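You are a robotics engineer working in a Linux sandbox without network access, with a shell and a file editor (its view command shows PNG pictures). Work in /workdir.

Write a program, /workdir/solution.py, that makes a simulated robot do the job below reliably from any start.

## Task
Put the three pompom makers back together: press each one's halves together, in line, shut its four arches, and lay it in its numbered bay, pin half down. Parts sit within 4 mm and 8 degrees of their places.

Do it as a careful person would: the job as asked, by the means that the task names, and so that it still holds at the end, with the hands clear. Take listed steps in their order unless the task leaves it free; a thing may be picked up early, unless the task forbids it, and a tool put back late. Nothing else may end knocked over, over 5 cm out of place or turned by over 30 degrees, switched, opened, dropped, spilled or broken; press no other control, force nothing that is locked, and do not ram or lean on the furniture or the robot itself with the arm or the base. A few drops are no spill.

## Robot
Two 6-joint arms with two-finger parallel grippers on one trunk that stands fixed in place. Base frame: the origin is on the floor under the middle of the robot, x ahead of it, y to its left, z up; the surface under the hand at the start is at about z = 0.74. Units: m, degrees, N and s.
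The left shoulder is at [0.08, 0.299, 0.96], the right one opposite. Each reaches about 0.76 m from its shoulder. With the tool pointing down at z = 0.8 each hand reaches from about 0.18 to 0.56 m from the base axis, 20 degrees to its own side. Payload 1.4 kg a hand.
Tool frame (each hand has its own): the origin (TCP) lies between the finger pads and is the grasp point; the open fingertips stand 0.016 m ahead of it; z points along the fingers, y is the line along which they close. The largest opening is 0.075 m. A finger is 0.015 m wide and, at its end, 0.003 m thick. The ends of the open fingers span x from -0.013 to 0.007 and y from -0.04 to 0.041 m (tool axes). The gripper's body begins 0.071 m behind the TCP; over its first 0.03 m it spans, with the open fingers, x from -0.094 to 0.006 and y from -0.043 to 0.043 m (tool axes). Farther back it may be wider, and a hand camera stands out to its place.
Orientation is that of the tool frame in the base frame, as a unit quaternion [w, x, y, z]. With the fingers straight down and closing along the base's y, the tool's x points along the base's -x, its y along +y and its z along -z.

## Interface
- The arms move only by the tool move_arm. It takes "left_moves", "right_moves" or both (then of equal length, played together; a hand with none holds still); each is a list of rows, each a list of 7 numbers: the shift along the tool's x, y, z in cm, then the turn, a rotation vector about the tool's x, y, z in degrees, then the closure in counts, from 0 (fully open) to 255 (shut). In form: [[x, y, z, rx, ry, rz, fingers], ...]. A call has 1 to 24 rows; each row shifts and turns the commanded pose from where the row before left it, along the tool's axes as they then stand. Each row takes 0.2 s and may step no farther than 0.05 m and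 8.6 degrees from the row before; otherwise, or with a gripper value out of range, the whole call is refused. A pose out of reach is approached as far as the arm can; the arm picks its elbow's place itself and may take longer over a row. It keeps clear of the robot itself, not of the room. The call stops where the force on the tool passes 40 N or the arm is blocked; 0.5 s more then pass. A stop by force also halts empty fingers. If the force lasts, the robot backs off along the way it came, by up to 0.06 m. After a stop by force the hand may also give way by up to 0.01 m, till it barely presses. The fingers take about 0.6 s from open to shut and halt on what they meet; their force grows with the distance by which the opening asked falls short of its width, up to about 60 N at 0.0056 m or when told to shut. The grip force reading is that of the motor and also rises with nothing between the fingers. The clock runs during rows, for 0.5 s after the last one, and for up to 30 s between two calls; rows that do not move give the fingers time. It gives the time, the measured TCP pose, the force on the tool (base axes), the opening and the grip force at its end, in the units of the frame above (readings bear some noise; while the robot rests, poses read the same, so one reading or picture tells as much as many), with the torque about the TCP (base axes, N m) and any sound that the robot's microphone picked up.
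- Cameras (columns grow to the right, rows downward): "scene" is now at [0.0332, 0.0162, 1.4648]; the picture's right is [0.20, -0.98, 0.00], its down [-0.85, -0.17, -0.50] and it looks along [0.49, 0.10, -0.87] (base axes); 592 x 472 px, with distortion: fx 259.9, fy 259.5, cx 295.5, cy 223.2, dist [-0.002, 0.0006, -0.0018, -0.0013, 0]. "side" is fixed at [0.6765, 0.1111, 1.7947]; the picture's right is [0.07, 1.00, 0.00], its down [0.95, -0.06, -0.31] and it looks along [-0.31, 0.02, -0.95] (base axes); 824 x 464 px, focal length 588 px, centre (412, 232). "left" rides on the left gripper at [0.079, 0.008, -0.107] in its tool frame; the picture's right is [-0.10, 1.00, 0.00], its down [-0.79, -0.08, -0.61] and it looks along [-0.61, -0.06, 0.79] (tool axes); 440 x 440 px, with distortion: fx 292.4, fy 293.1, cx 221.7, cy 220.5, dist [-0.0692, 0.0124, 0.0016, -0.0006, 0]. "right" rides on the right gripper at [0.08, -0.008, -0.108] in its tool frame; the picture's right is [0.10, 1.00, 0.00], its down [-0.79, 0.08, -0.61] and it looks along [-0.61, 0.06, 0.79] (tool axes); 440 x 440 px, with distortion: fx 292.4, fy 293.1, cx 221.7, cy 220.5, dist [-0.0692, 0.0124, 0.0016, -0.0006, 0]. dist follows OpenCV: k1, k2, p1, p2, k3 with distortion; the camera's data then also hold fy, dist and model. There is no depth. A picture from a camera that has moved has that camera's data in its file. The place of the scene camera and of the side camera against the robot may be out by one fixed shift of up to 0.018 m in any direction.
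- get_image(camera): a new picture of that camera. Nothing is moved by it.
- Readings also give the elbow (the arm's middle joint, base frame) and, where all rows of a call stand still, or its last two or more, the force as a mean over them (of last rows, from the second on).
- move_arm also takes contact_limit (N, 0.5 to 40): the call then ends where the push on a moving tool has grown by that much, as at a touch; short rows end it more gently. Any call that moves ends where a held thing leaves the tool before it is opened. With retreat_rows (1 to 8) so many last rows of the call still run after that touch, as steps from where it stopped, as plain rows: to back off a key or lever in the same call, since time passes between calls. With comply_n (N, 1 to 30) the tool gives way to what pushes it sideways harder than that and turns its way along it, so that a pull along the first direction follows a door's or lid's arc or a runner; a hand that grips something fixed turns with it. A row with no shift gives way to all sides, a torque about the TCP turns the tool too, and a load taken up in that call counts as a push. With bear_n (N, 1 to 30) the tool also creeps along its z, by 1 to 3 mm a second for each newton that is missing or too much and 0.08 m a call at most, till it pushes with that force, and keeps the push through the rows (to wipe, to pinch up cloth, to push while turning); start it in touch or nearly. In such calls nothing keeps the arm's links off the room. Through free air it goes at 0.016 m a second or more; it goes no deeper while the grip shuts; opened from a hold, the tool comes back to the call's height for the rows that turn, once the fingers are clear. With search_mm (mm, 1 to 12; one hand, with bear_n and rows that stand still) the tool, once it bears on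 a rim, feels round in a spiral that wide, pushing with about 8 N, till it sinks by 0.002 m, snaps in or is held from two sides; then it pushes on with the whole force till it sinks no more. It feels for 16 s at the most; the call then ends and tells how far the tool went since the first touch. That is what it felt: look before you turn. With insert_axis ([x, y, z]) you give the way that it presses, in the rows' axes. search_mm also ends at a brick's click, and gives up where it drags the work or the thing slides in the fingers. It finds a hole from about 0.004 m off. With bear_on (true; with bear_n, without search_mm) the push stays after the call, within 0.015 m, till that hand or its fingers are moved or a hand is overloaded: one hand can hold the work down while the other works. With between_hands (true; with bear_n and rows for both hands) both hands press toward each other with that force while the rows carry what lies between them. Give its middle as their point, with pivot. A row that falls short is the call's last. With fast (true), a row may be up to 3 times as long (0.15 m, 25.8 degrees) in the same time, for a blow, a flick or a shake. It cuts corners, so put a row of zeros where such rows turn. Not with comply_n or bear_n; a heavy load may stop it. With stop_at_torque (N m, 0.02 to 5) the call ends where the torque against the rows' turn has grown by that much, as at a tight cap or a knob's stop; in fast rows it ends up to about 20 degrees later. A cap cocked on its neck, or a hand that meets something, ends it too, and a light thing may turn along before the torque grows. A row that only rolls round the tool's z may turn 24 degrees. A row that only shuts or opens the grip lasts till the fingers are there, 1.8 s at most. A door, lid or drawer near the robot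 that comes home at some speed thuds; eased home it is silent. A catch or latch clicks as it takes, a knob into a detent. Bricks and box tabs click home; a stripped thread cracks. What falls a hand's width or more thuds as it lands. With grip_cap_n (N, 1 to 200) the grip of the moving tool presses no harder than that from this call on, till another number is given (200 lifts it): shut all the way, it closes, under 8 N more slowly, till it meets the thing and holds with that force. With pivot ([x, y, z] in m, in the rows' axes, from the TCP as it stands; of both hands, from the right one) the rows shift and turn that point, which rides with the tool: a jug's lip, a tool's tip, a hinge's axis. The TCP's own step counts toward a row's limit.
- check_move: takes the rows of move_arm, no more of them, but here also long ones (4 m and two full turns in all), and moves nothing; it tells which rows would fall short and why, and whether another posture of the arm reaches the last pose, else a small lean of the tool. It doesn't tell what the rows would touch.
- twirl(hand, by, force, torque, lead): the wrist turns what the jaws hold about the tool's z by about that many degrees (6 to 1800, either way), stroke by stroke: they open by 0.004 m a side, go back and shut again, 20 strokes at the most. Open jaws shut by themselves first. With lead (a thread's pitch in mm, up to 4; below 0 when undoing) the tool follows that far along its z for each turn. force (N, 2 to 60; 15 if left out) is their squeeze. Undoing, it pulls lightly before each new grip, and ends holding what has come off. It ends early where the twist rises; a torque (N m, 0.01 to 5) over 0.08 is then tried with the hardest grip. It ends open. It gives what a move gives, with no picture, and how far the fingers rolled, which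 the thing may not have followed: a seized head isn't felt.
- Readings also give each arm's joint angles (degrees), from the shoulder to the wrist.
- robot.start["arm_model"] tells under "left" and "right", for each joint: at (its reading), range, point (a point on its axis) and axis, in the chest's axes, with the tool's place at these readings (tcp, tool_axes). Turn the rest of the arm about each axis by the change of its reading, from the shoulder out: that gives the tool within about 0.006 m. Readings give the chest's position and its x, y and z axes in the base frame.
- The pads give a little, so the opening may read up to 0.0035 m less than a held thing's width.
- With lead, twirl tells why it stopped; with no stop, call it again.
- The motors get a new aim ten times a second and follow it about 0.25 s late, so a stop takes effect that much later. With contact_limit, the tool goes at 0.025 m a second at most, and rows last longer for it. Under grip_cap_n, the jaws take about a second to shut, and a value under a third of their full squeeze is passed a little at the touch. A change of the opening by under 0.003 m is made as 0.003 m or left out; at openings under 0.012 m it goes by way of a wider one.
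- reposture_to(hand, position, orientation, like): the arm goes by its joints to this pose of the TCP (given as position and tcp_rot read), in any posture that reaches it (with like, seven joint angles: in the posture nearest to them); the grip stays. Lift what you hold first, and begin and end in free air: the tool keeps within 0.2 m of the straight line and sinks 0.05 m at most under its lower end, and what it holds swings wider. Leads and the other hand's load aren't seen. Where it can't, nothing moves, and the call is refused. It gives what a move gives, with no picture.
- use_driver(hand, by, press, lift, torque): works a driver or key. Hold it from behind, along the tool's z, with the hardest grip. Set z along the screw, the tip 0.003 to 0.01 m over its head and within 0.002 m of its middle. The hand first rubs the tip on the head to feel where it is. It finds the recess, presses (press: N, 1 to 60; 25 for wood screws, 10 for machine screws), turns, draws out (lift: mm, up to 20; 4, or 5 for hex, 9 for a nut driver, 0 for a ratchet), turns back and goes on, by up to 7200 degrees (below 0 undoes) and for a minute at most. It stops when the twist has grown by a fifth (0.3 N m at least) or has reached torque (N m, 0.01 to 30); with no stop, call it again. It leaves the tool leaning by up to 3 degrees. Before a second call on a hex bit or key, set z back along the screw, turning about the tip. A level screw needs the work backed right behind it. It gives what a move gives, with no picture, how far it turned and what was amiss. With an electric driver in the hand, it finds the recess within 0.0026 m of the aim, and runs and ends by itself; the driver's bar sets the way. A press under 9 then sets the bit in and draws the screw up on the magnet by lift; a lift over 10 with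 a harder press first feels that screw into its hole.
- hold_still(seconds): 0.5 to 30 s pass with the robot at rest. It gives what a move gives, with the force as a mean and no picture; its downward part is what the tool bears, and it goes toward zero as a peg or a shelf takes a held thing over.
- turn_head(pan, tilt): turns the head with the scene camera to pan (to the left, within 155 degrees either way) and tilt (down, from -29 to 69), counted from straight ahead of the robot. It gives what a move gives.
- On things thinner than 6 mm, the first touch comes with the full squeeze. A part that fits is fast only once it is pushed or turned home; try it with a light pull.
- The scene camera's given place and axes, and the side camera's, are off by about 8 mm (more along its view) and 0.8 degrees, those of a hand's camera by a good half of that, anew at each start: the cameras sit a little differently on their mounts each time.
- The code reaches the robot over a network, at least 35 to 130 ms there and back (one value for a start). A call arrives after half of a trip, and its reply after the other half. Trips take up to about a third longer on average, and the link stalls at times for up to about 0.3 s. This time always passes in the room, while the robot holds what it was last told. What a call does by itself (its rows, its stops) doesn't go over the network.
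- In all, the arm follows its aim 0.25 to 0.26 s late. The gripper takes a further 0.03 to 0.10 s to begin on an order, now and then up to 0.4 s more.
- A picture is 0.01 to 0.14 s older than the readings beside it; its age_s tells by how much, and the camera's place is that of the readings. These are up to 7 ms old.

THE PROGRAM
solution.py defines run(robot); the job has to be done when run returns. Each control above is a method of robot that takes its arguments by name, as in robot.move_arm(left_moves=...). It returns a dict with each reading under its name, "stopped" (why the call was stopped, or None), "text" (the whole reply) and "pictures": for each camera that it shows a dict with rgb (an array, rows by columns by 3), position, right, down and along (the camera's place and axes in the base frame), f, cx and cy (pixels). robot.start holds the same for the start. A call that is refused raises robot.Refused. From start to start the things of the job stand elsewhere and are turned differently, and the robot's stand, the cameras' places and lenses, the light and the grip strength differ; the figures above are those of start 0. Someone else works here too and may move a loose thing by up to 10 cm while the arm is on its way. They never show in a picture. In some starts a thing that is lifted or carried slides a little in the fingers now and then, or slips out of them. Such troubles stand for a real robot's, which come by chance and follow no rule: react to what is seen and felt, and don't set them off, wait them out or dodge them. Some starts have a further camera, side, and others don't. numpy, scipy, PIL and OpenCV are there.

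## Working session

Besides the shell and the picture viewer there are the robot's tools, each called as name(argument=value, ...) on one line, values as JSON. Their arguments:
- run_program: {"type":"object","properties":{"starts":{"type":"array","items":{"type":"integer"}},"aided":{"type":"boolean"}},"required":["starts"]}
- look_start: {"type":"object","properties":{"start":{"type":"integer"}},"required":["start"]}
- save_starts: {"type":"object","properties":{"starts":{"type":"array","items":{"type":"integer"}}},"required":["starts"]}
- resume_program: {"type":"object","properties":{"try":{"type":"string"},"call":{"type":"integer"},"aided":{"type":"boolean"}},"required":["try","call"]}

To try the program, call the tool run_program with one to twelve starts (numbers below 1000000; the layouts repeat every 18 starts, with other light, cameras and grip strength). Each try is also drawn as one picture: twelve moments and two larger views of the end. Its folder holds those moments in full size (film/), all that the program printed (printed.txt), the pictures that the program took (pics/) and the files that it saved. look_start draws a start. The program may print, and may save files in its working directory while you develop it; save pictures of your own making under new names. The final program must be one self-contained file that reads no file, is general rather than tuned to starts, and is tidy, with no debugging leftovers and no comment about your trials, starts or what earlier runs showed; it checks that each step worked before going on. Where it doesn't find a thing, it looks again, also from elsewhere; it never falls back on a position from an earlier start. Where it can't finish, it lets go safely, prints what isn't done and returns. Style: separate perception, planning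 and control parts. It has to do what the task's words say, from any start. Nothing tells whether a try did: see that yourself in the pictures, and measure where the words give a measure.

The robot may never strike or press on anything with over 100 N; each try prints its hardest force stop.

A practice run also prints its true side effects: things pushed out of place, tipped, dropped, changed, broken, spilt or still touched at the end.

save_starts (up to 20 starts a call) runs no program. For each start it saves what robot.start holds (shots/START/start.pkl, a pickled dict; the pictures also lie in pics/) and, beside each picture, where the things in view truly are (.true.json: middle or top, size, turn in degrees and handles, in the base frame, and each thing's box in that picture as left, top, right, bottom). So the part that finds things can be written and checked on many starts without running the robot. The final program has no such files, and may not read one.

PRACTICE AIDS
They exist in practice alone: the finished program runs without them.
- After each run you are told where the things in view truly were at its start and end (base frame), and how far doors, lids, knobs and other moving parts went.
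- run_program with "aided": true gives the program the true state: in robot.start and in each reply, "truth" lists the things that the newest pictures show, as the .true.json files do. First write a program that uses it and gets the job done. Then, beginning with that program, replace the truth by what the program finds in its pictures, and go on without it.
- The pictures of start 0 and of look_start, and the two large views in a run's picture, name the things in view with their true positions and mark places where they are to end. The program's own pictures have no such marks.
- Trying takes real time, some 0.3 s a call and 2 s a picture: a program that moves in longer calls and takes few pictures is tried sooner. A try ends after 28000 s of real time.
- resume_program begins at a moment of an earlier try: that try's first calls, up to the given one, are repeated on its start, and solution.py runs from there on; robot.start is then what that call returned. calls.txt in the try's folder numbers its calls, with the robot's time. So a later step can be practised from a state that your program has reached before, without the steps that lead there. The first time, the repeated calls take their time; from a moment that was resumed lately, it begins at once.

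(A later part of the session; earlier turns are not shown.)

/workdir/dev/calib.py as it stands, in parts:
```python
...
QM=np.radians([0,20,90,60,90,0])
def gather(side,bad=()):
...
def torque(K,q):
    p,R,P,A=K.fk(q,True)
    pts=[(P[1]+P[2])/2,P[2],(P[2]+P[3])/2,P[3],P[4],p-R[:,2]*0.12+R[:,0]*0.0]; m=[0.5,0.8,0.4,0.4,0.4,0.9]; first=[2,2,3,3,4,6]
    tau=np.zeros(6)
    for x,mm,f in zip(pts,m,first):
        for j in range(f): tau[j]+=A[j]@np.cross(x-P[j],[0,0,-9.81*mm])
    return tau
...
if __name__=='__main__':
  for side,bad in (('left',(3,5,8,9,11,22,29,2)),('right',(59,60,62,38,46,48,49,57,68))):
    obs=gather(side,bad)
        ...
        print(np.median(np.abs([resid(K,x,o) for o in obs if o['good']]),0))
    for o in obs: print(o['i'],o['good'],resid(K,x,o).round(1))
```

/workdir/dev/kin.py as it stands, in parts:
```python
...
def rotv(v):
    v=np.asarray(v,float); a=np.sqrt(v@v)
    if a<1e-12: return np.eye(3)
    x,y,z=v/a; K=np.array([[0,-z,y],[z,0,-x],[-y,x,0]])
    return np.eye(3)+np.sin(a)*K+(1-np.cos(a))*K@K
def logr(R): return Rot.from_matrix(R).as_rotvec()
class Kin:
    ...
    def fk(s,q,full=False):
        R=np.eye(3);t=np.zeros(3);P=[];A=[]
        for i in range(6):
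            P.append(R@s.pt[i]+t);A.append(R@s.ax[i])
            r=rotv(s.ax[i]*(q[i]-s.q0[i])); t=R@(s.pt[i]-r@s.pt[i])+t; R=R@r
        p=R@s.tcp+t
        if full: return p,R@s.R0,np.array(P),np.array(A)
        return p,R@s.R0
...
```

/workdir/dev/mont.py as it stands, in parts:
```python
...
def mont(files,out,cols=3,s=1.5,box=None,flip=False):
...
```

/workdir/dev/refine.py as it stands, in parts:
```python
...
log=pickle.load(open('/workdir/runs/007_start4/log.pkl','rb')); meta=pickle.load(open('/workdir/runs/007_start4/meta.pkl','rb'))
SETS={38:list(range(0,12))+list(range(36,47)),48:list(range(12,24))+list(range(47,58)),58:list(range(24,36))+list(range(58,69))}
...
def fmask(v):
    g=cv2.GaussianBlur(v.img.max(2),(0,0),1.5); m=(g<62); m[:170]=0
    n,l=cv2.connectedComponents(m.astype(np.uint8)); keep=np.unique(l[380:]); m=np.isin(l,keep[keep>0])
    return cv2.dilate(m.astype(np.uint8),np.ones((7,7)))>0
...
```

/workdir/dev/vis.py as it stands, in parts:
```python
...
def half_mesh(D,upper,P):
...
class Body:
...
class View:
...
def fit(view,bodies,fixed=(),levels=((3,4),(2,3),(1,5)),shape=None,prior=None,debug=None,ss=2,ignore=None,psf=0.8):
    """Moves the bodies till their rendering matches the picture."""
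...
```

```bash
cd /workdir; export OMP_NUM_THREADS=1 OPENBLAS_NUM_THREADS=1; ( (python dev/shape.py 38 fit 12 > tmp/o38.txt; python dev/shape.py 48 fit 12 > tmp/o48.txt) & python dev/shape.py 58 fit 12|tail -4; wait); tail -n4 tmp/o38.txt tmp/o48.txt;  cat > tmp/t.py <<'E'
import sys; sys.path.insert(0,'/workdir/dev')
from refine import *
D=58; P,f=pickle.load(open(f'/workdir/tmp/fit{D}.pkl','rb')); ims=[]
for i in (59,65,26,32):
    n,side,t=meta[i]; v=View(log[n][2]['pictures'][side]); b=Body(half_mesh(D,t['name']=='socket half',P),*f[i]); dbg={}
    r=fit(v,[b],debug=dbg,levels=((1,10),),ignore=fmask(v))
    x=[np.clip(x*1.6,0,255).astype(np.uint8)[...,::-1] for x in (dbg['obs'],dbg['pred'],dbg['obs']-dbg['pred']+80)]
    if x[0].shape[0]>x[0].shape[1]*.9: x=[np.rot90(a).copy() for a in x]
    ims.append(np.vstack(x))
mont(ims,'tmp/a.png',2,2.2)
E
python tmp/t.py
```

```text
10 0.0689 0.08
11 0.069 0.09
58 {'disc': 21.59, 'dent': 1.03, 'hole_at': 14.93, 'hole': 3.19, 'hang': 39.71, 'barw': 7.87, 'bare': 5.23, 'bart': 3.04, 'dz0': 0.38, 'dz1': 2.65, 'boss0': 6.38, 'boss1': 5.07, 'boss2': 3.59, 'pin': 1.66, 'barrel': 4.99, 'az0': 3.84, 'az1': 15.38, 'rz0': 8.34, 'ro': 29.66, 'ri': 11.44, 'cv': 0.5, 'sq': 3.26, 'rz1': 16.04, 'mark': 3.5, 'pin1': 25.28, 'rivz': 16.03, 'wt': 2.31, 'ft': 1.11, 'pv': 0.57, 'pt': 2.34, 't0': -6.38, 't1': -3.28, 't1v': 5.19, 't2': 1.87, 't2v': 5.36, 't3': 4.44, 't3v': 4.64, 't4': 9.85, 't4v': 6.95, 'tt': 1.63, 'rivet': 2.0}
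[0.048 0.047 0.054 0.058 0.045 0.076 0.051 0.059 0.069 0.083 0.059 0.066 0.065 0.075 0.078 0.086 0.096 0.078 0.074 0.08  0.088 0.069 0.082]
==> tmp/o38.txt <==
10 0.0638 0.33
11 0.0639 0.35
38 {'disc': 14.3, 'dent': 0.65, 'hole_at': 9.77, 'hole': 2.15, 'hang': 40.04, 'barw': 4.99, 'bare': 5.24, 'bart': 2.94, 'dz0': 0.47, 'dz1': 2.53, 'boss0': 6.33, 'boss1': 4.98, 'boss2': 3.72, 'pin': 1.32, 'barrel': 4.93, 'az0': 3.83, 'az1': 15.34, 'rz0': 8.45, 'ro': 19.55, 'ri': 7.41, 'cv': 0.51, 'sq': 1.74, 'rz1': 15.58, 'mark': 3.5, 'pin1': 25.22, 'rivz': 15.88, 'wt': 2.09, 'ft': -0.24, 'pv': 0.64, 'pt': 2.32, 't0': -5.86, 't1': -4.15, 't1v': 4.49, 't2': -0.46, 't2v': 5.54, 't3': 5.88, 't3v': 4.74, 't4': 9.87, 't4v': 6.77, 'tt': 1.78, 'rivet': 1.88}
[0.037 0.037 0.049 0.058 0.04  0.049 0.036 0.044 0.049 0.067 0.039 0.046 0.082 0.092 0.086 0.089 0.091 0.093 0.075 0.075 0.075 0.082 0.078]

==> tmp/o48.txt <==
10 0.0693 0.1
11 0.0693 0.08
48 {'disc': 17.9, 'dent': 0.82, 'hole_at': 12.41, 'hole': 2.7, 'hang': 39.66, 'barw': 6.35, 'bare': 5.28, 'bart': 2.89, 'dz0': 0.33, 'dz1': 2.5, 'boss0': 6.46, 'boss1': 5.02, 'boss2': 3.67, 'pin': 1.32, 'barrel': 4.94, 'az0': 3.79, 'az1': 15.26, 'rz0': 8.22, 'ro': 24.53, 'ri': 9.6, 'cv': 0.56, 'sq': 3.11, 'rz1': 15.77, 'mark': 3.5, 'pin1': 25.29, 'rivz': 16.32, 'wt': 1.93, 'ft': 0.65, 'pv': 0.65, 'pt': 2.22, 't0': -6.55, 't1': -3.38, 't1v': 4.84, 't2': 0.15, 't2v': 5.53, 't3': 4.32, 't3v': 4.65, 't4': 10.05, 't4v': 6.65, 'tt': 1.71, 'rivet': 1.98}
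[0.047 0.048 0.06  0.064 0.047 0.06  0.048 0.058 0.065 0.069 0.061 0.068 0.071 0.081 0.074 0.089 0.099 0.081 0.081 0.083 0.083 0.082 0.077]
```

View /workdir/tmp/a.png

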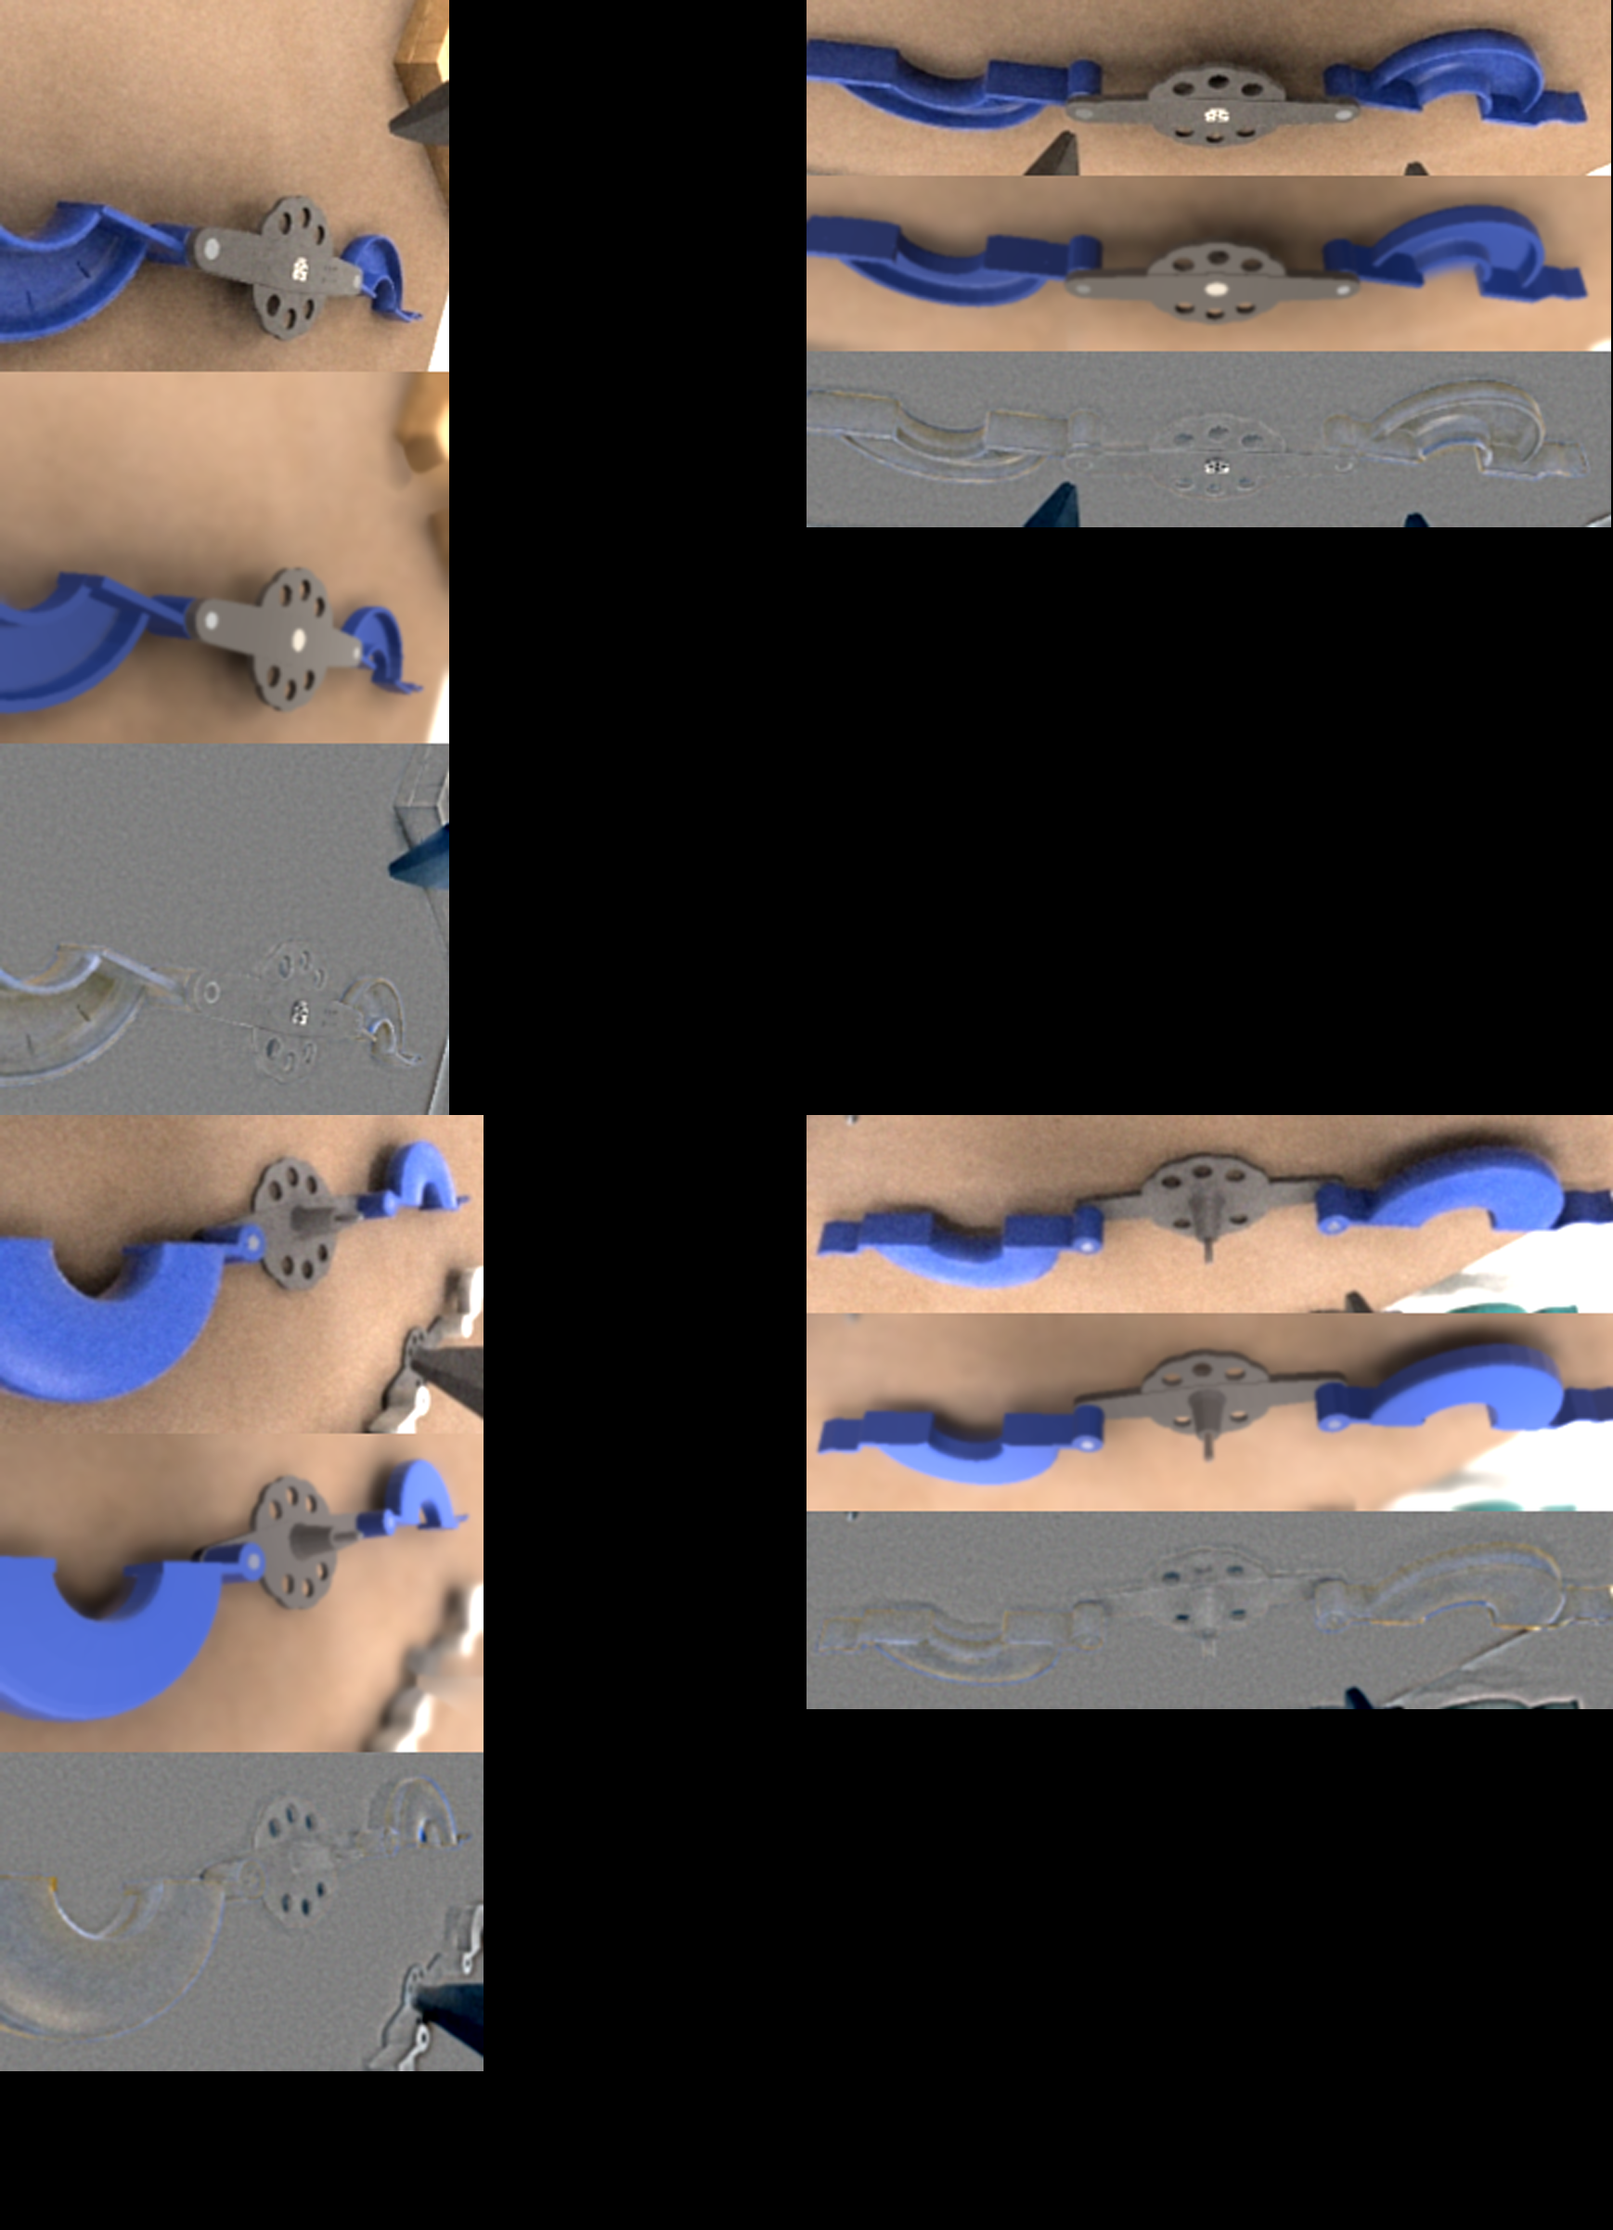

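```bash
cd /workdir; cat >> dev/vis.py <<'E'
def dims(D):
    return dict(disc=.373*D,dent=.0175*D,hole_at=.258*D,hole=.056*D,hang=40,barw=.133*D,bare=5.25,bart=3,dz0=.4,dz1=2.55,boss0=6.4,boss1=5,boss2=3.65,pin=1.35,barrel=4.95,az0=3.8,az1=15.35,rz0=8.3,ro=D/2+.58,ri=.198*D,cv=.52,sq=3.5,rz1=15.85,mark=3.5,pin1=25.3,rivz=16.05,wt=2.1,ft=1,pv=.62,pt=2.3,t0=-6.3,t1=-3.5,t1v=4.9,t2=.5,t2v=5.5,t3=4.8,t3v=4.65,t4=9.9,t4v=6.8,tt=1.7,rivet=2)
E
cat > tmp/t.py <<'E'
import sys; sys.path.insert(0,'/workdir/dev')
from refine import *
for D in SETS:
    P,f=pickle.load(open(f'/workdir/tmp/fit{D}.pkl','rb')); P=dims(D)
    for i in f:
        n,side,t=meta[i]; v=View(log[n][2]['pictures'][side]); b=Body(half_mesh(D,t['name']=='socket half',P),*f[i])
        r=fit(v,[b],levels=((1,10),),ignore=fmask(v)); f[i]=(b.R,b.t,b.ang)
    pickle.dump((P,f),open(f'/workdir/tmp/fit{D}.pkl','wb'))
E
export OMP_NUM_THREADS=1 OPENBLAS_NUM_THREADS=1; python tmp/t.py; sed -i "s/(3,5,8,9,11,22,29,2)/()/; s/(59,60,62,38,46,48,49,57,68)/()/; s/print(o\['i'\],o\['good'\],resid(K,x,o).round(1))/print(o['i'],resid(K,x,o).round(1),np.degrees(o['a']).round(1),np.degrees(o['q']).round())/" dev/calib.py; python dev/calib.py
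```

```text
left 1e-06 0.03 33.114927187472794 [ 0.2626 -1.9972  2.989  -3.3874  0.2872 -1.5402] [2.0721 0.221  1.566 ] [-0.1148 -0.0482  0.0453] [ 0. -0.  0.  0.  0. -0.] [ 0.0166  0.0124 -0.0126 -0.0157 -0.0011  0.0034]
[0.3887 0.5158 0.4094 0.3441 0.2662 0.2179]
left 0.01 0.03 31.48771284262162 [ 0.2667 -0.8575  2.5395 -3.3951  0.29   -1.5396] [2.1766 0.2229 1.0722] [-0.1138  0.0486  0.0453] [ 0.     -0.1719  0.1353  0.3443  0.2076  0.0013] [ 0.0164  0.0324 -0.0124 -0.0085  0.0021  0.0031]
[0.3773 0.5014 0.3741 0.3469 0.2762 0.2065]
0 [-0.8 -0.5  0.6  0.3  0.5 -0.8] [171.7 167.6] [33. 57. 70. 78. 94. -8.]
1 [ 0.3  0.2  0.7 -0.6 -0.1 -0.1] [171.2 167.6] [ 32.  31. 109.  41.  90. -11.]
2 [-0.2  0.7  0.2 -0.5  0.3 -0.1] [171.7 167.9] [ 25.   0. 148.   2.  81. -16.]
3 [-1.   1.2  1.1 -0.8  0.9  0.2] [171.3 167.7] [ 19.  -2. 167. -34.  72. -16.]
4 [-0.5 -0.2  0.2  0.  -0.4 -0.6] [172.1 167.9] [ 26.  26. 110.  42.  89.  27.]
5 [ 0.3 -0.   0.  -0.8  0.1 -0.5] [171.8 167.8] [ 39.   4. 144.   8. 108.  37.]
6 [-0.9  1.   1.6 -0.1  0.8  0.2] [171.8 167.9] [ 10.  36. 102.  55.  70.  53.]
7 [-0.4  0.2  0.7 -0.  -0.1 -0.3] [172.  167.7] [ 22.  23. 116.  40.  89.  69.]
8 [ 0.1  0.8  0.3 -0.6 -0.1 -0.8] [172.  167.6] [ 44.  18. 122.  39. 119.  91.]
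9 [-0.   0.2  1.2 -0.2 -0.5 -1. ] [171.6 167.2] [ 54.  26. 119.  46. 138. 107.]
10 [-0.5  0.8  0.7 -0.9  0.3 -0.4] [171.7 167.7] [ 36.  24. 113.  41.  90. -52.]
11 [-0.5  1.2  1.  -0.4  0.1 -0.2] [171.6 167.5] [ 16.  12. 132.  25.  62. -70.]
12 [ 0.1  0.8 -0.1  0.3  0.5 -0.4] [169.8 168.9] [  6.  55.  67.  76. 104. -36.]
13 [ 0.4 -0.4 -1.7  0.  -0.8 -0. ] [170.2 168.7] [ -2.  34.  99.  47.  90. -46.]
14 [-0.1  0.4 -0.   0.3  0.3  0.4] [169.6 168.7] [-19.  18. 125.  22.  63. -59.]
15 [ 0.2 -0.5  0.  -0.3  0.5  0.7] [169.6 168.2] [-28.  18. 134.   7.  43. -63.]
16 [ 0.2 -1.  -0.4  0.9 -0.3 -0.1] [169.7 168.5] [-7. 35. 95. 49. 89. -6.]
17 [ 0.6  0.6 -1.  -0.4  0.2 -0.1] [169.4 168.8] [ -9.   9. 139.   2.  86.  -7.]
18 [ 0.5  0.9 -0.8 -0.   1.3  0.1] [170. 169.] [-17.  60.  58.  83.  78.  26.]
19 [ 0.3 -0.7  0.1  1.  -0.3  0. ] [169.5 168.8] [-11.  36.  97.  48.  89.  34.]
20 [-0.1 -0.3 -0.2 -0.3  0.6  0.1] [169.3 168.9] [  2.  14. 131.  14. 110.  44.]
21 [-0.7 -0.5 -0.2 -0.   0.  -0.1] [169.5 169.1] [ 11.  12. 145. -10. 129.  45.]
22 [-0.5  0.8 -0.8 -0.2 -1.   0.4] [161.4 168.5] [-14.  29. 106.  44.  90.  76.]
23 [ 0.1 -0.2 -0.1 -0.1  0.1  0.1] [169.1 168.6] [  6.  28. 106.  47. 119.  97.]
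24 [-0.4 -0.2  0.3  0.   0.2 -0.8] [167.7 169.8] [ 24.  44.  87.  69. 102. -28.]
25 [ 1.1  0.3 -0.8 -0.4 -0.3 -0.2] [168.3 169.8] [ 16.  23. 116.  41.  90. -38.]
26 [ 0.9 -0.6 -1.2 -0.   0.1  0.4] [167.9 169.7] [ -2.   4. 143.  15.  65. -52.]
27 [ 1.  -0.5 -0.2  0.1  0.2  0.6] [167.9 169.4] [-14.   4. 152.  -2.  45. -58.]
28 [ 0.3 -1.  -0.3  0.5 -0.2 -0.2] [167.9 169.8] [ 11.  24. 114.  41.  89.   1.]
29 [ 0.1 -0.6 -0.8  0.8 -0.8  0.2] [168.2 169.8] [ 11.  -4. 153.   0.  90.   2.]
30 [ 0.2  0.   0.4 -0.   1.3  0.2] [168.  169.9] [-3. 44. 89. 67. 76. 30.]
31 [ 0.4 -0.6  0.   0.6 -0.3 -0.1] [167.9 170. ] [  5.  23. 116.  41.  89.  41.]
32 [ 0.9  0.2 -0.3 -0.5  0.2  0.1] [167.7 169.9] [ 25.   4. 141.  18. 115.  57.]
33 [ 0.3 -0.4 -0.2 -0.5 -0.1 -0.3] [167.8 170.1] [ 36.   6. 150.   3. 136.  63.]
34 [ 0.6  0.5 -0.2 -0.5  0.4 -0.4] [167.8 168. ] [ 19.  17. 124.  38.  90. -80.]
35 [ 0.3  0.2  0.4 -0.4  0.2  0. ] [167.9 169.2] [  -4.   20.  120.   46.   61. -105.]
right 1e-06 0.03 87.48825135877017 [-0.6277 -4.8397  6.5484 -7.7499 -1.4325 -1.3937] [-5.5757  3.7127  6.2099] [-0.5469 -0.0213 -0.1371] [-0.  0. -0.  0. -0. -0.] [ 0.0503  0.039  -0.0175 -0.0213 -0.0035  0.0043]
[0.7511 0.4527 0.7318 0.4146 0.2006 1.3934]
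right 0.01 0.03 86.51929718411891 [-0.6177 -6.6577  7.3916 -7.5193 -1.4116 -1.3923] [-5.2965  3.6721  6.9918] [-0.5618 -0.0309 -0.1361] [-0.      0.2512 -0.2516  0.0918  0.2181 -0.0329] [ 0.0503  0.0132 -0.0158 -0.021  -0.0054  0.0047]
[0.8295 0.4226 0.7606 0.326  0.2136 1.3647]
36 [-0.8 -0.4 -1.7 -0.   0.2 -1.4] [165.9 170.5] [-18.  34.  97.  48.  90. -24.]
37 [-0.4  0.3 -0.2 -0.6 -0.2 -2. ] [165.9 171.1] [-29.  12. 136.   7.  74. -32.]
38 [ 0.3  0.6 -0.7 -0.8  0.1 -2.5] [175.3 170.8] [-36.   8. 153. -22.  59. -31.]
39 [-0.4  0.7 -0.4  0.6  0.5 -0.9] [165.4 170.9] [-15.  31. 106.  44.  89. -66.]
40 [ 0.3  0.2  0.1  0.2 -0.3 -2.3] [165.8 170.6] [-34.  24. 115.  37.  61. -85.]
41 [-0.1  0.1  0.   0.3  0.8 -3.1] [166.2 171.2] [-36.  50.  79.  69.  72.  43.]
42 [-0.4  1.4 -0.1 -0.4  0.2 -2. ] [166. 171.] [-27.  33. 103.  45.  89.  56.]
43 [-0.4  0.6 -0.  -0.9  0.  -1.2] [166. 171.] [ -8.  21. 121.  30. 118.  73.]
44 [-0.4  0.4  0.5 -0.2  0.2 -0.6] [165.9 171.1] [  1.  23. 125.  26. 139.  81.]
45 [-0.9  0.3 -1.2  0.1  0.  -1.5] [165.6 170.6] [-22.  35.  98.  47.  90.  16.]
46 [ 0.7  0.2 -0.8 -0.7 -0.6 -0.7] [165.6 170.9] [-16.  10. 139.   3. 101.  19.]
47 [-1.  -0.3  0.2  0.3  0.   2.7] [167.9 169.7] [ 45.  39.  92.  49.  91. -23.]
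48 [-0.3 -1.   1.1  0.7 -0.2  2. ] [167.7 169.8] [ 36.  15. 132.   7.  75. -29.]
49 [-0.4  0.2  0.8  0.4 -0.3  1.4] [167.9 170. ] [ 30.  12. 149. -24.  61. -28.]
50 [-0.4 -0.8  1.4  0.   0.9  2.9] [169.1 170.1] [ 48.  35.  99.  46.  90. -65.]
51 [-0.1 -1.6  1.4  0.5 -0.1  1.7] [168.1 169.8] [ 31.  27. 110.  38.  61. -82.]
52 [ 1.3 -0.8  0.9 -0.   0.6  0.6] [168.3 170.3] [28. 53. 72. 71. 71. 46.]
53 [-1.2 -1.1  1.6  0.5  0.3  1.7] [168.  170.1] [37. 37. 97. 47. 90. 58.]
54 [-0.9 -0.9  2.3  0.5  0.1  2.8] [167.7 170. ] [ 55.  25. 115.  32. 119.  74.]
55 [-0.6  0.3  2.   0.8  0.2  3. ] [167.7 169.8] [ 58.  24. 115.  35. 127.  77.]
56 [ 0.5 -0.9  0.1  0.5  0.6  1.7] [168.  170.1] [38. 44. 81. 61. 81. 13.]
57 [-0.6 -1.4  1.6  0.8 -0.2  3. ] [167.6 169.9] [ 47.  14. 135.   3. 101.  21.]
58 [ 1.5 -0.9 -1.6 -0.2  0.5  0.3] [169.7 168.9] [  1.  38.  94.  48.  90. -21.]
59 [ 2.5  0.3 -1.2 -0.  -0.3 -0.1] [169.9 168.8] [ -8.  14. 134.   5.  76. -27.]
60 [ 2.5  0.9 -1.3 -0.2 -0.1 -0.7] [170.  168.9] [-14.  12. 151. -26.  63. -26.]
61 [ 1.8 -0.4 -0.5 -1.6 -0.3  0.4] [170.1 170.3] [  4.  34. 101.  46.  89. -63.]
62 [ 1.9 -0.1 -0.3 -0.1 -0.2 -0.8] [169.7 169.2] [-14.  27. 113.  35.  61. -80.]
63 [ 2.4 -1.2 -0.4  0.2  1.  -1.3] [170.1 169.1] [-17.  53.  76.  69.  71.  47.]
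64 [ 1.2  0.6 -0.6  0.3  0.2 -0.2] [170.1 168.9] [-8. 36. 99. 46. 89. 60.]
65 [ 1.   0.  -0.3  0.1  0.1  0.8] [170.  168.7] [ 10.  25. 115.  33. 118.  77.]
66 [1.5 0.4 0.5 0.1 0.4 1. ] [170.3 169.1] [ 20.  28. 118.  32. 139.  86.]
67 [ 1.  -0.4 -1.   2.1  0.8  0.4] [170.4 167.6] [-4. 39. 93. 49. 90. 19.]
68 [ 1.1 -0.1 -0.8  0.1 -0.1  0.9] [169.9 168.7] [  3.  14. 135.   4. 102.  23.]
```

```bash
cd /workdir; cat > dev/calib2.py <<'E'
import sys; sys.path.insert(0,'/workdir/dev')
from calib import *
def model(K,x,o):
    q=o['q']; p0,R0=o['fk']; Rc=R0.T@o['v'].R; pc=R0.T@(o['v'].p-p0)
    qq=q+x['off']+x['sag']*o['tau']+x['gain']*(q-QM)+x['bl']*np.sign(q-o['qp'])+x['quad']*(q-QM)**2
    p,R,P,A=K.fk(qq,True)
    p=p+(P[2]-P[1])*x['len'][0]+(P[3]-P[2])*x['len'][1]+(P[4]-P[3])*x['len'][2]
    B=rotv(np.r_[x['brot'],0]); p=B@(p-P[0])+P[0]+x['base']; R=B@R
    return p+R@(pc+x['cp']),R@rotv(x['cr'])@Rc
def res(K,x,o):
    p,R=model(K,x,o); M=R@o['v'].R.T
    return np.r_[(p+M@(o['t']-o['v'].p)-o['c'])*1000,np.degrees(logr(M@o['R']@o['Rt'].T))]
SZ=dict(off=6,cp=3,cr=3,sag=6,gain=6,bl=6,quad=6,len=3,base=3,brot=2)
SG=dict(off=.06,cp=.004,cr=.008,sag=.01,gain=.02,bl=.01,quad=.02,len=.02,base=.015,brot=.02)
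for side in ('left','right'):
    obs=gather(side); K=Kin(log[0][2],side)
    for o in obs: o['fk']=K.fk(o['q']); o['tau']=torque(K,o['q'])
    for extra in ([],['base'],['base','brot'],['base','brot','sag'],['base','brot','gain'],['base','brot','len'],['base','brot','sag','bl']):
        use=['off','cp','cr']+extra
        def un(z):
            x={k:np.zeros(n) for k,n in SZ.items()}; i=0
            for k in use: x[k]=z[i:i+SZ[k]]*SG[k]; i+=SZ[k]
            return x
        r=least_squares(lambda z: np.r_[np.concatenate([res(K,un(z),o)*[2,2,2,3,3,3] for o in obs]),z],np.zeros(sum(SZ[k] for k in use)),loss='soft_l1',f_scale=2,max_nfev=8)
        x=un(r.x); print(side,extra,round(r.cost),np.sqrt(np.mean(np.square([res(K,x,o) for o in obs]),0)).round(2))
        print('    ',{k:(x[k]*(1000 if k in('cp','base') else 100 if k in ('len','gain') else 57.3)).round(1).tolist() for k in use})
E
export OMP_NUM_THREADS=1 OPENBLAS_NUM_THREADS=1; python dev/calib2.py
```

```text
left [] 429 [1.85 1.74 1.65 0.45 0.49 0.28]
     {'off': [0.4, -1.5, 2.5, -3.4, 0.2, -1.7], 'cp': [2.0, 0.0, -0.5], 'cr': [-0.2, -0.0, -0.0]}
left ['base'] 154 [0.62 0.64 0.9  0.42 0.47 0.27]
     {'off': [0.1, -0.3, 1.2, -3.2, 0.3, -1.8], 'cp': [2.3, 0.4, 2.0], 'cr': [-0.0, -0.0, 0.1], 'base': [-6.7, -1.0, 3.3]}
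left ['base', 'brot'] 132 [0.62 0.6  0.71 0.37 0.47 0.25]
     {'off': [0.1, 0.5, 0.6, -2.8, 0.2, -1.8], 'cp': [1.9, 0.6, 1.2], 'cr': [0.1, 0.1, 0.0], 'base': [-8.4, -1.2, 0.7], 'brot': [0.1, -0.9]}
left ['base', 'brot', 'sag'] 104 [0.48 0.56 0.44 0.36 0.47 0.25]
     {'off': [0.2, -1.4, 0.3, -2.1, 0.2, -1.7], 'cp': [2.5, 0.6, 2.3], 'cr': [0.1, 0.3, 0.0], 'base': [-7.6, -0.6, -1.9], 'brot': [0.2, -0.7], 'sag': [0.0, 0.1, 0.1, 0.7, 0.8, -0.1]}
left ['base', 'brot', 'gain'] 106 [0.53 0.57 0.44 0.36 0.48 0.22]
     {'off': [0.1, -0.5, 0.9, -2.5, 0.2, -1.8], 'cp': [1.8, 0.6, 1.5], 'cr': [0.0, 0.1, 0.0], 'base': [-7.0, -0.9, -1.9], 'brot': [0.2, -0.6], 'gain': [0.1, 0.8, -0.6, -1.2, -0.1, 0.3]}
left ['base', 'brot', 'len'] 112 [0.54 0.56 0.52 0.37 0.48 0.25]
     {'off': [0.1, 0.3, -0.4, -1.9, 0.2, -1.8], 'cp': [1.8, 0.7, 1.3], 'cr': [0.1, 0.1, 0.0], 'base': [-7.3, -1.2, -8.5], 'brot': [0.2, -0.6], 'len': [0.7, -1.8, -2.7]}
left ['base', 'brot', 'sag', 'bl'] 85 [0.46 0.4  0.45 0.33 0.46 0.19]
     {'off': [0.1, -1.2, 0.1, -2.0, 0.2, -1.8], 'cp': [2.4, 0.6, 1.2], 'cr': [0.1, 0.1, 0.0], 'base': [-7.9, -0.9, -2.9], 'brot': [0.2, -0.7], 'sag': [0.0, 0.1, 0.1, 0.4, 0.1, -0.0], 'bl': [-0.2, -0.0, -0.0, -0.1, -0.1, 0.1]}
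right [] 1594 [7.11 7.43 2.01 0.75 0.45 0.46]
     {'off': [-0.3, -3.2, 6.6, -9.4, -1.1, -1.1], 'cp': [-6.3, 3.1, -1.5], 'cr': [-0.4, -0.2, -0.1]}
right ['base'] 477 [2.3  2.3  1.44 0.63 0.42 0.44]
     {'off': [0.2, -0.7, 1.9, -6.5, -1.2, -0.5], 'cp': [-7.6, 5.6, 4.2], 'cr': [-0.3, -0.2, -0.2], 'base': [-19.1, -4.5, 3.6]}
right ['base', 'brot'] 201 [1.09 1.05 0.58 0.62 0.34 0.44]
     {'off': [-0.1, 0.2, 1.0, -6.4, -1.4, -0.9], 'cp': [-6.4, 4.7, 4.1], 'cr': [-0.3, -0.1, -0.1], 'base': [-20.8, -3.3, 2.1], 'brot': [-0.2, -0.5]}
right ['base', 'brot', 'sag'] 196 [1.1  0.97 0.56 0.61 0.37 0.44]
     {'off': [-0.3, -1.2, 0.7, -5.9, -1.5, -1.2], 'cp': [-6.4, 5.3, 3.1], 'cr': [-0.3, -0.1, -0.2], 'base': [-20.6, -2.3, -1.9], 'brot': [-0.2, -0.4], 'sag': [-0.0, 0.1, 0.1, 0.1, 0.0, -0.0]}
right ['base', 'brot', 'gain'] 416 [1.83 1.8  1.4  0.7  0.37 0.52]
     {'off': [0.2, -0.5, 0.2, -5.2, -1.4, -0.4], 'cp': [-4.2, 2.7, 1.1], 'cr': [-0.1, -0.2, -0.1], 'base': [-19.9, -3.9, -4.3], 'brot': [-0.2, -0.1], 'gain': [0.1, 0.6, -0.1, 0.1, 0.7, -0.0]}
right ['base', 'brot', 'len'] 197 [0.9  0.98 0.81 0.62 0.31 0.45]
     {'off': [-0.2, 0.3, 0.6, -6.2, -1.5, -1.0], 'cp': [-6.4, 4.9, 3.5], 'cr': [-0.3, -0.1, -0.1], 'base': [-19.7, -2.8, -1.2], 'brot': [-0.3, -0.4], 'len': [0.1, -1.5, 0.1]}
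right ['base', 'brot', 'sag', 'bl'] 352 [1.95 1.78 0.69 0.58 0.33 0.46]
     {'off': [-0.3, -1.1, 0.8, -6.1, -1.5, -0.9], 'cp': [-7.3, 6.2, 2.2], 'cr': [-0.4, -0.2, -0.2], 'base': [-21.5, -2.3, -1.6], 'brot': [-0.2, -0.4], 'sag': [-0.0, 0.1, 0.1, 0.1, 0.1, -0.0], 'bl': [-0.2, -0.1, -0.0, -0.0, -0.1, 0.0]}
```

```bash
cd /workdir; python - <<'E'
import sys; sys.path.insert(0,'dev')
from refine import *
def enh(v): 
    im=v.img[150:440,:,::-1]; return np.clip((im/255)**.6*400,0,255).astype(np.uint8)
ims=[enh(View(log[meta[3][0]][2]['pictures']['left'])),enh(View(log[meta[38][0]][2]['pictures']['right']))]
for r in ('004_start0','005_start0','006_start0','008_start0','003_start0'):
    l=pickle.load(open(f'runs/{r}/log.pkl','rb')); gap={}; out=[]
    for n,(a,kw,rep) in enumerate(l):
        for s in ('left','right'):
            if s+'_finger_gap' in rep: gap[s]=rep[s+'_finger_gap']
            if s in rep.get('pictures',{}): out.append((n,s[0],gap[s]))
    print(r,out)
l=pickle.load(open('runs/008_start0/log.pkl','rb'))
k=[rep['pictures']['left'] for a,kw,rep in l if 'left' in rep.get('pictures',{})]
ims.append(enh(View(k[1]))); ims.append(enh(View(k[-1])))
mont(ims,'tmp/a.png',2,2)
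E
```

```text
004_start0 [(0, 'l', 0.0749), (0, 'r', 0.0749), (2, 'l', 0.0749), (4, 'l', 0.0749), (6, 'l', 0.0749), (8, 'l', 0.0749), (19, 'l', 0.0749), (21, 'l', 0.0749), (23, 'l', 0.0749), (25, 'l', 0.0749), (27, 'l', 0.0749)]
005_start0 [(0, 'l', 0.0749), (0, 'r', 0.0749)]
006_start0 [(0, 'l', 0.0749), (0, 'r', 0.0749)]
008_start0 [(0, 'l', 0.0749), (0, 'r', 0.0749), (3, 'l', 0.0), (5, 'l', 0.0), (8, 'l', 0.0), (11, 'l', 0.0), (14, 'l', 0.0), (17, 'l', 0.0), (20, 'l', 0.0), (23, 'l', 0.0), (26, 'l', 0.0), (29, 'l', 0.0), (32, 'l', 0.0), (35, 'l', 0.0749)]
003_start0 [(0, 'l', 0.0749), (0, 'r', 0.0749), (2, 'r', 0.0652), (4, 'r', 0.0652), (6, 'r', 0.0652), (8, 'r', 0.0414), (10, 'r', 0.0414), (13, 'r', 0.0414), (15, 'l', 0.0749), (17, 'l', 0.0749), (19, 'l', 0.0749), (21, 'l', 0.0749), (24, 'l', 0.0749), (26, 'l', 0.0749)]
```

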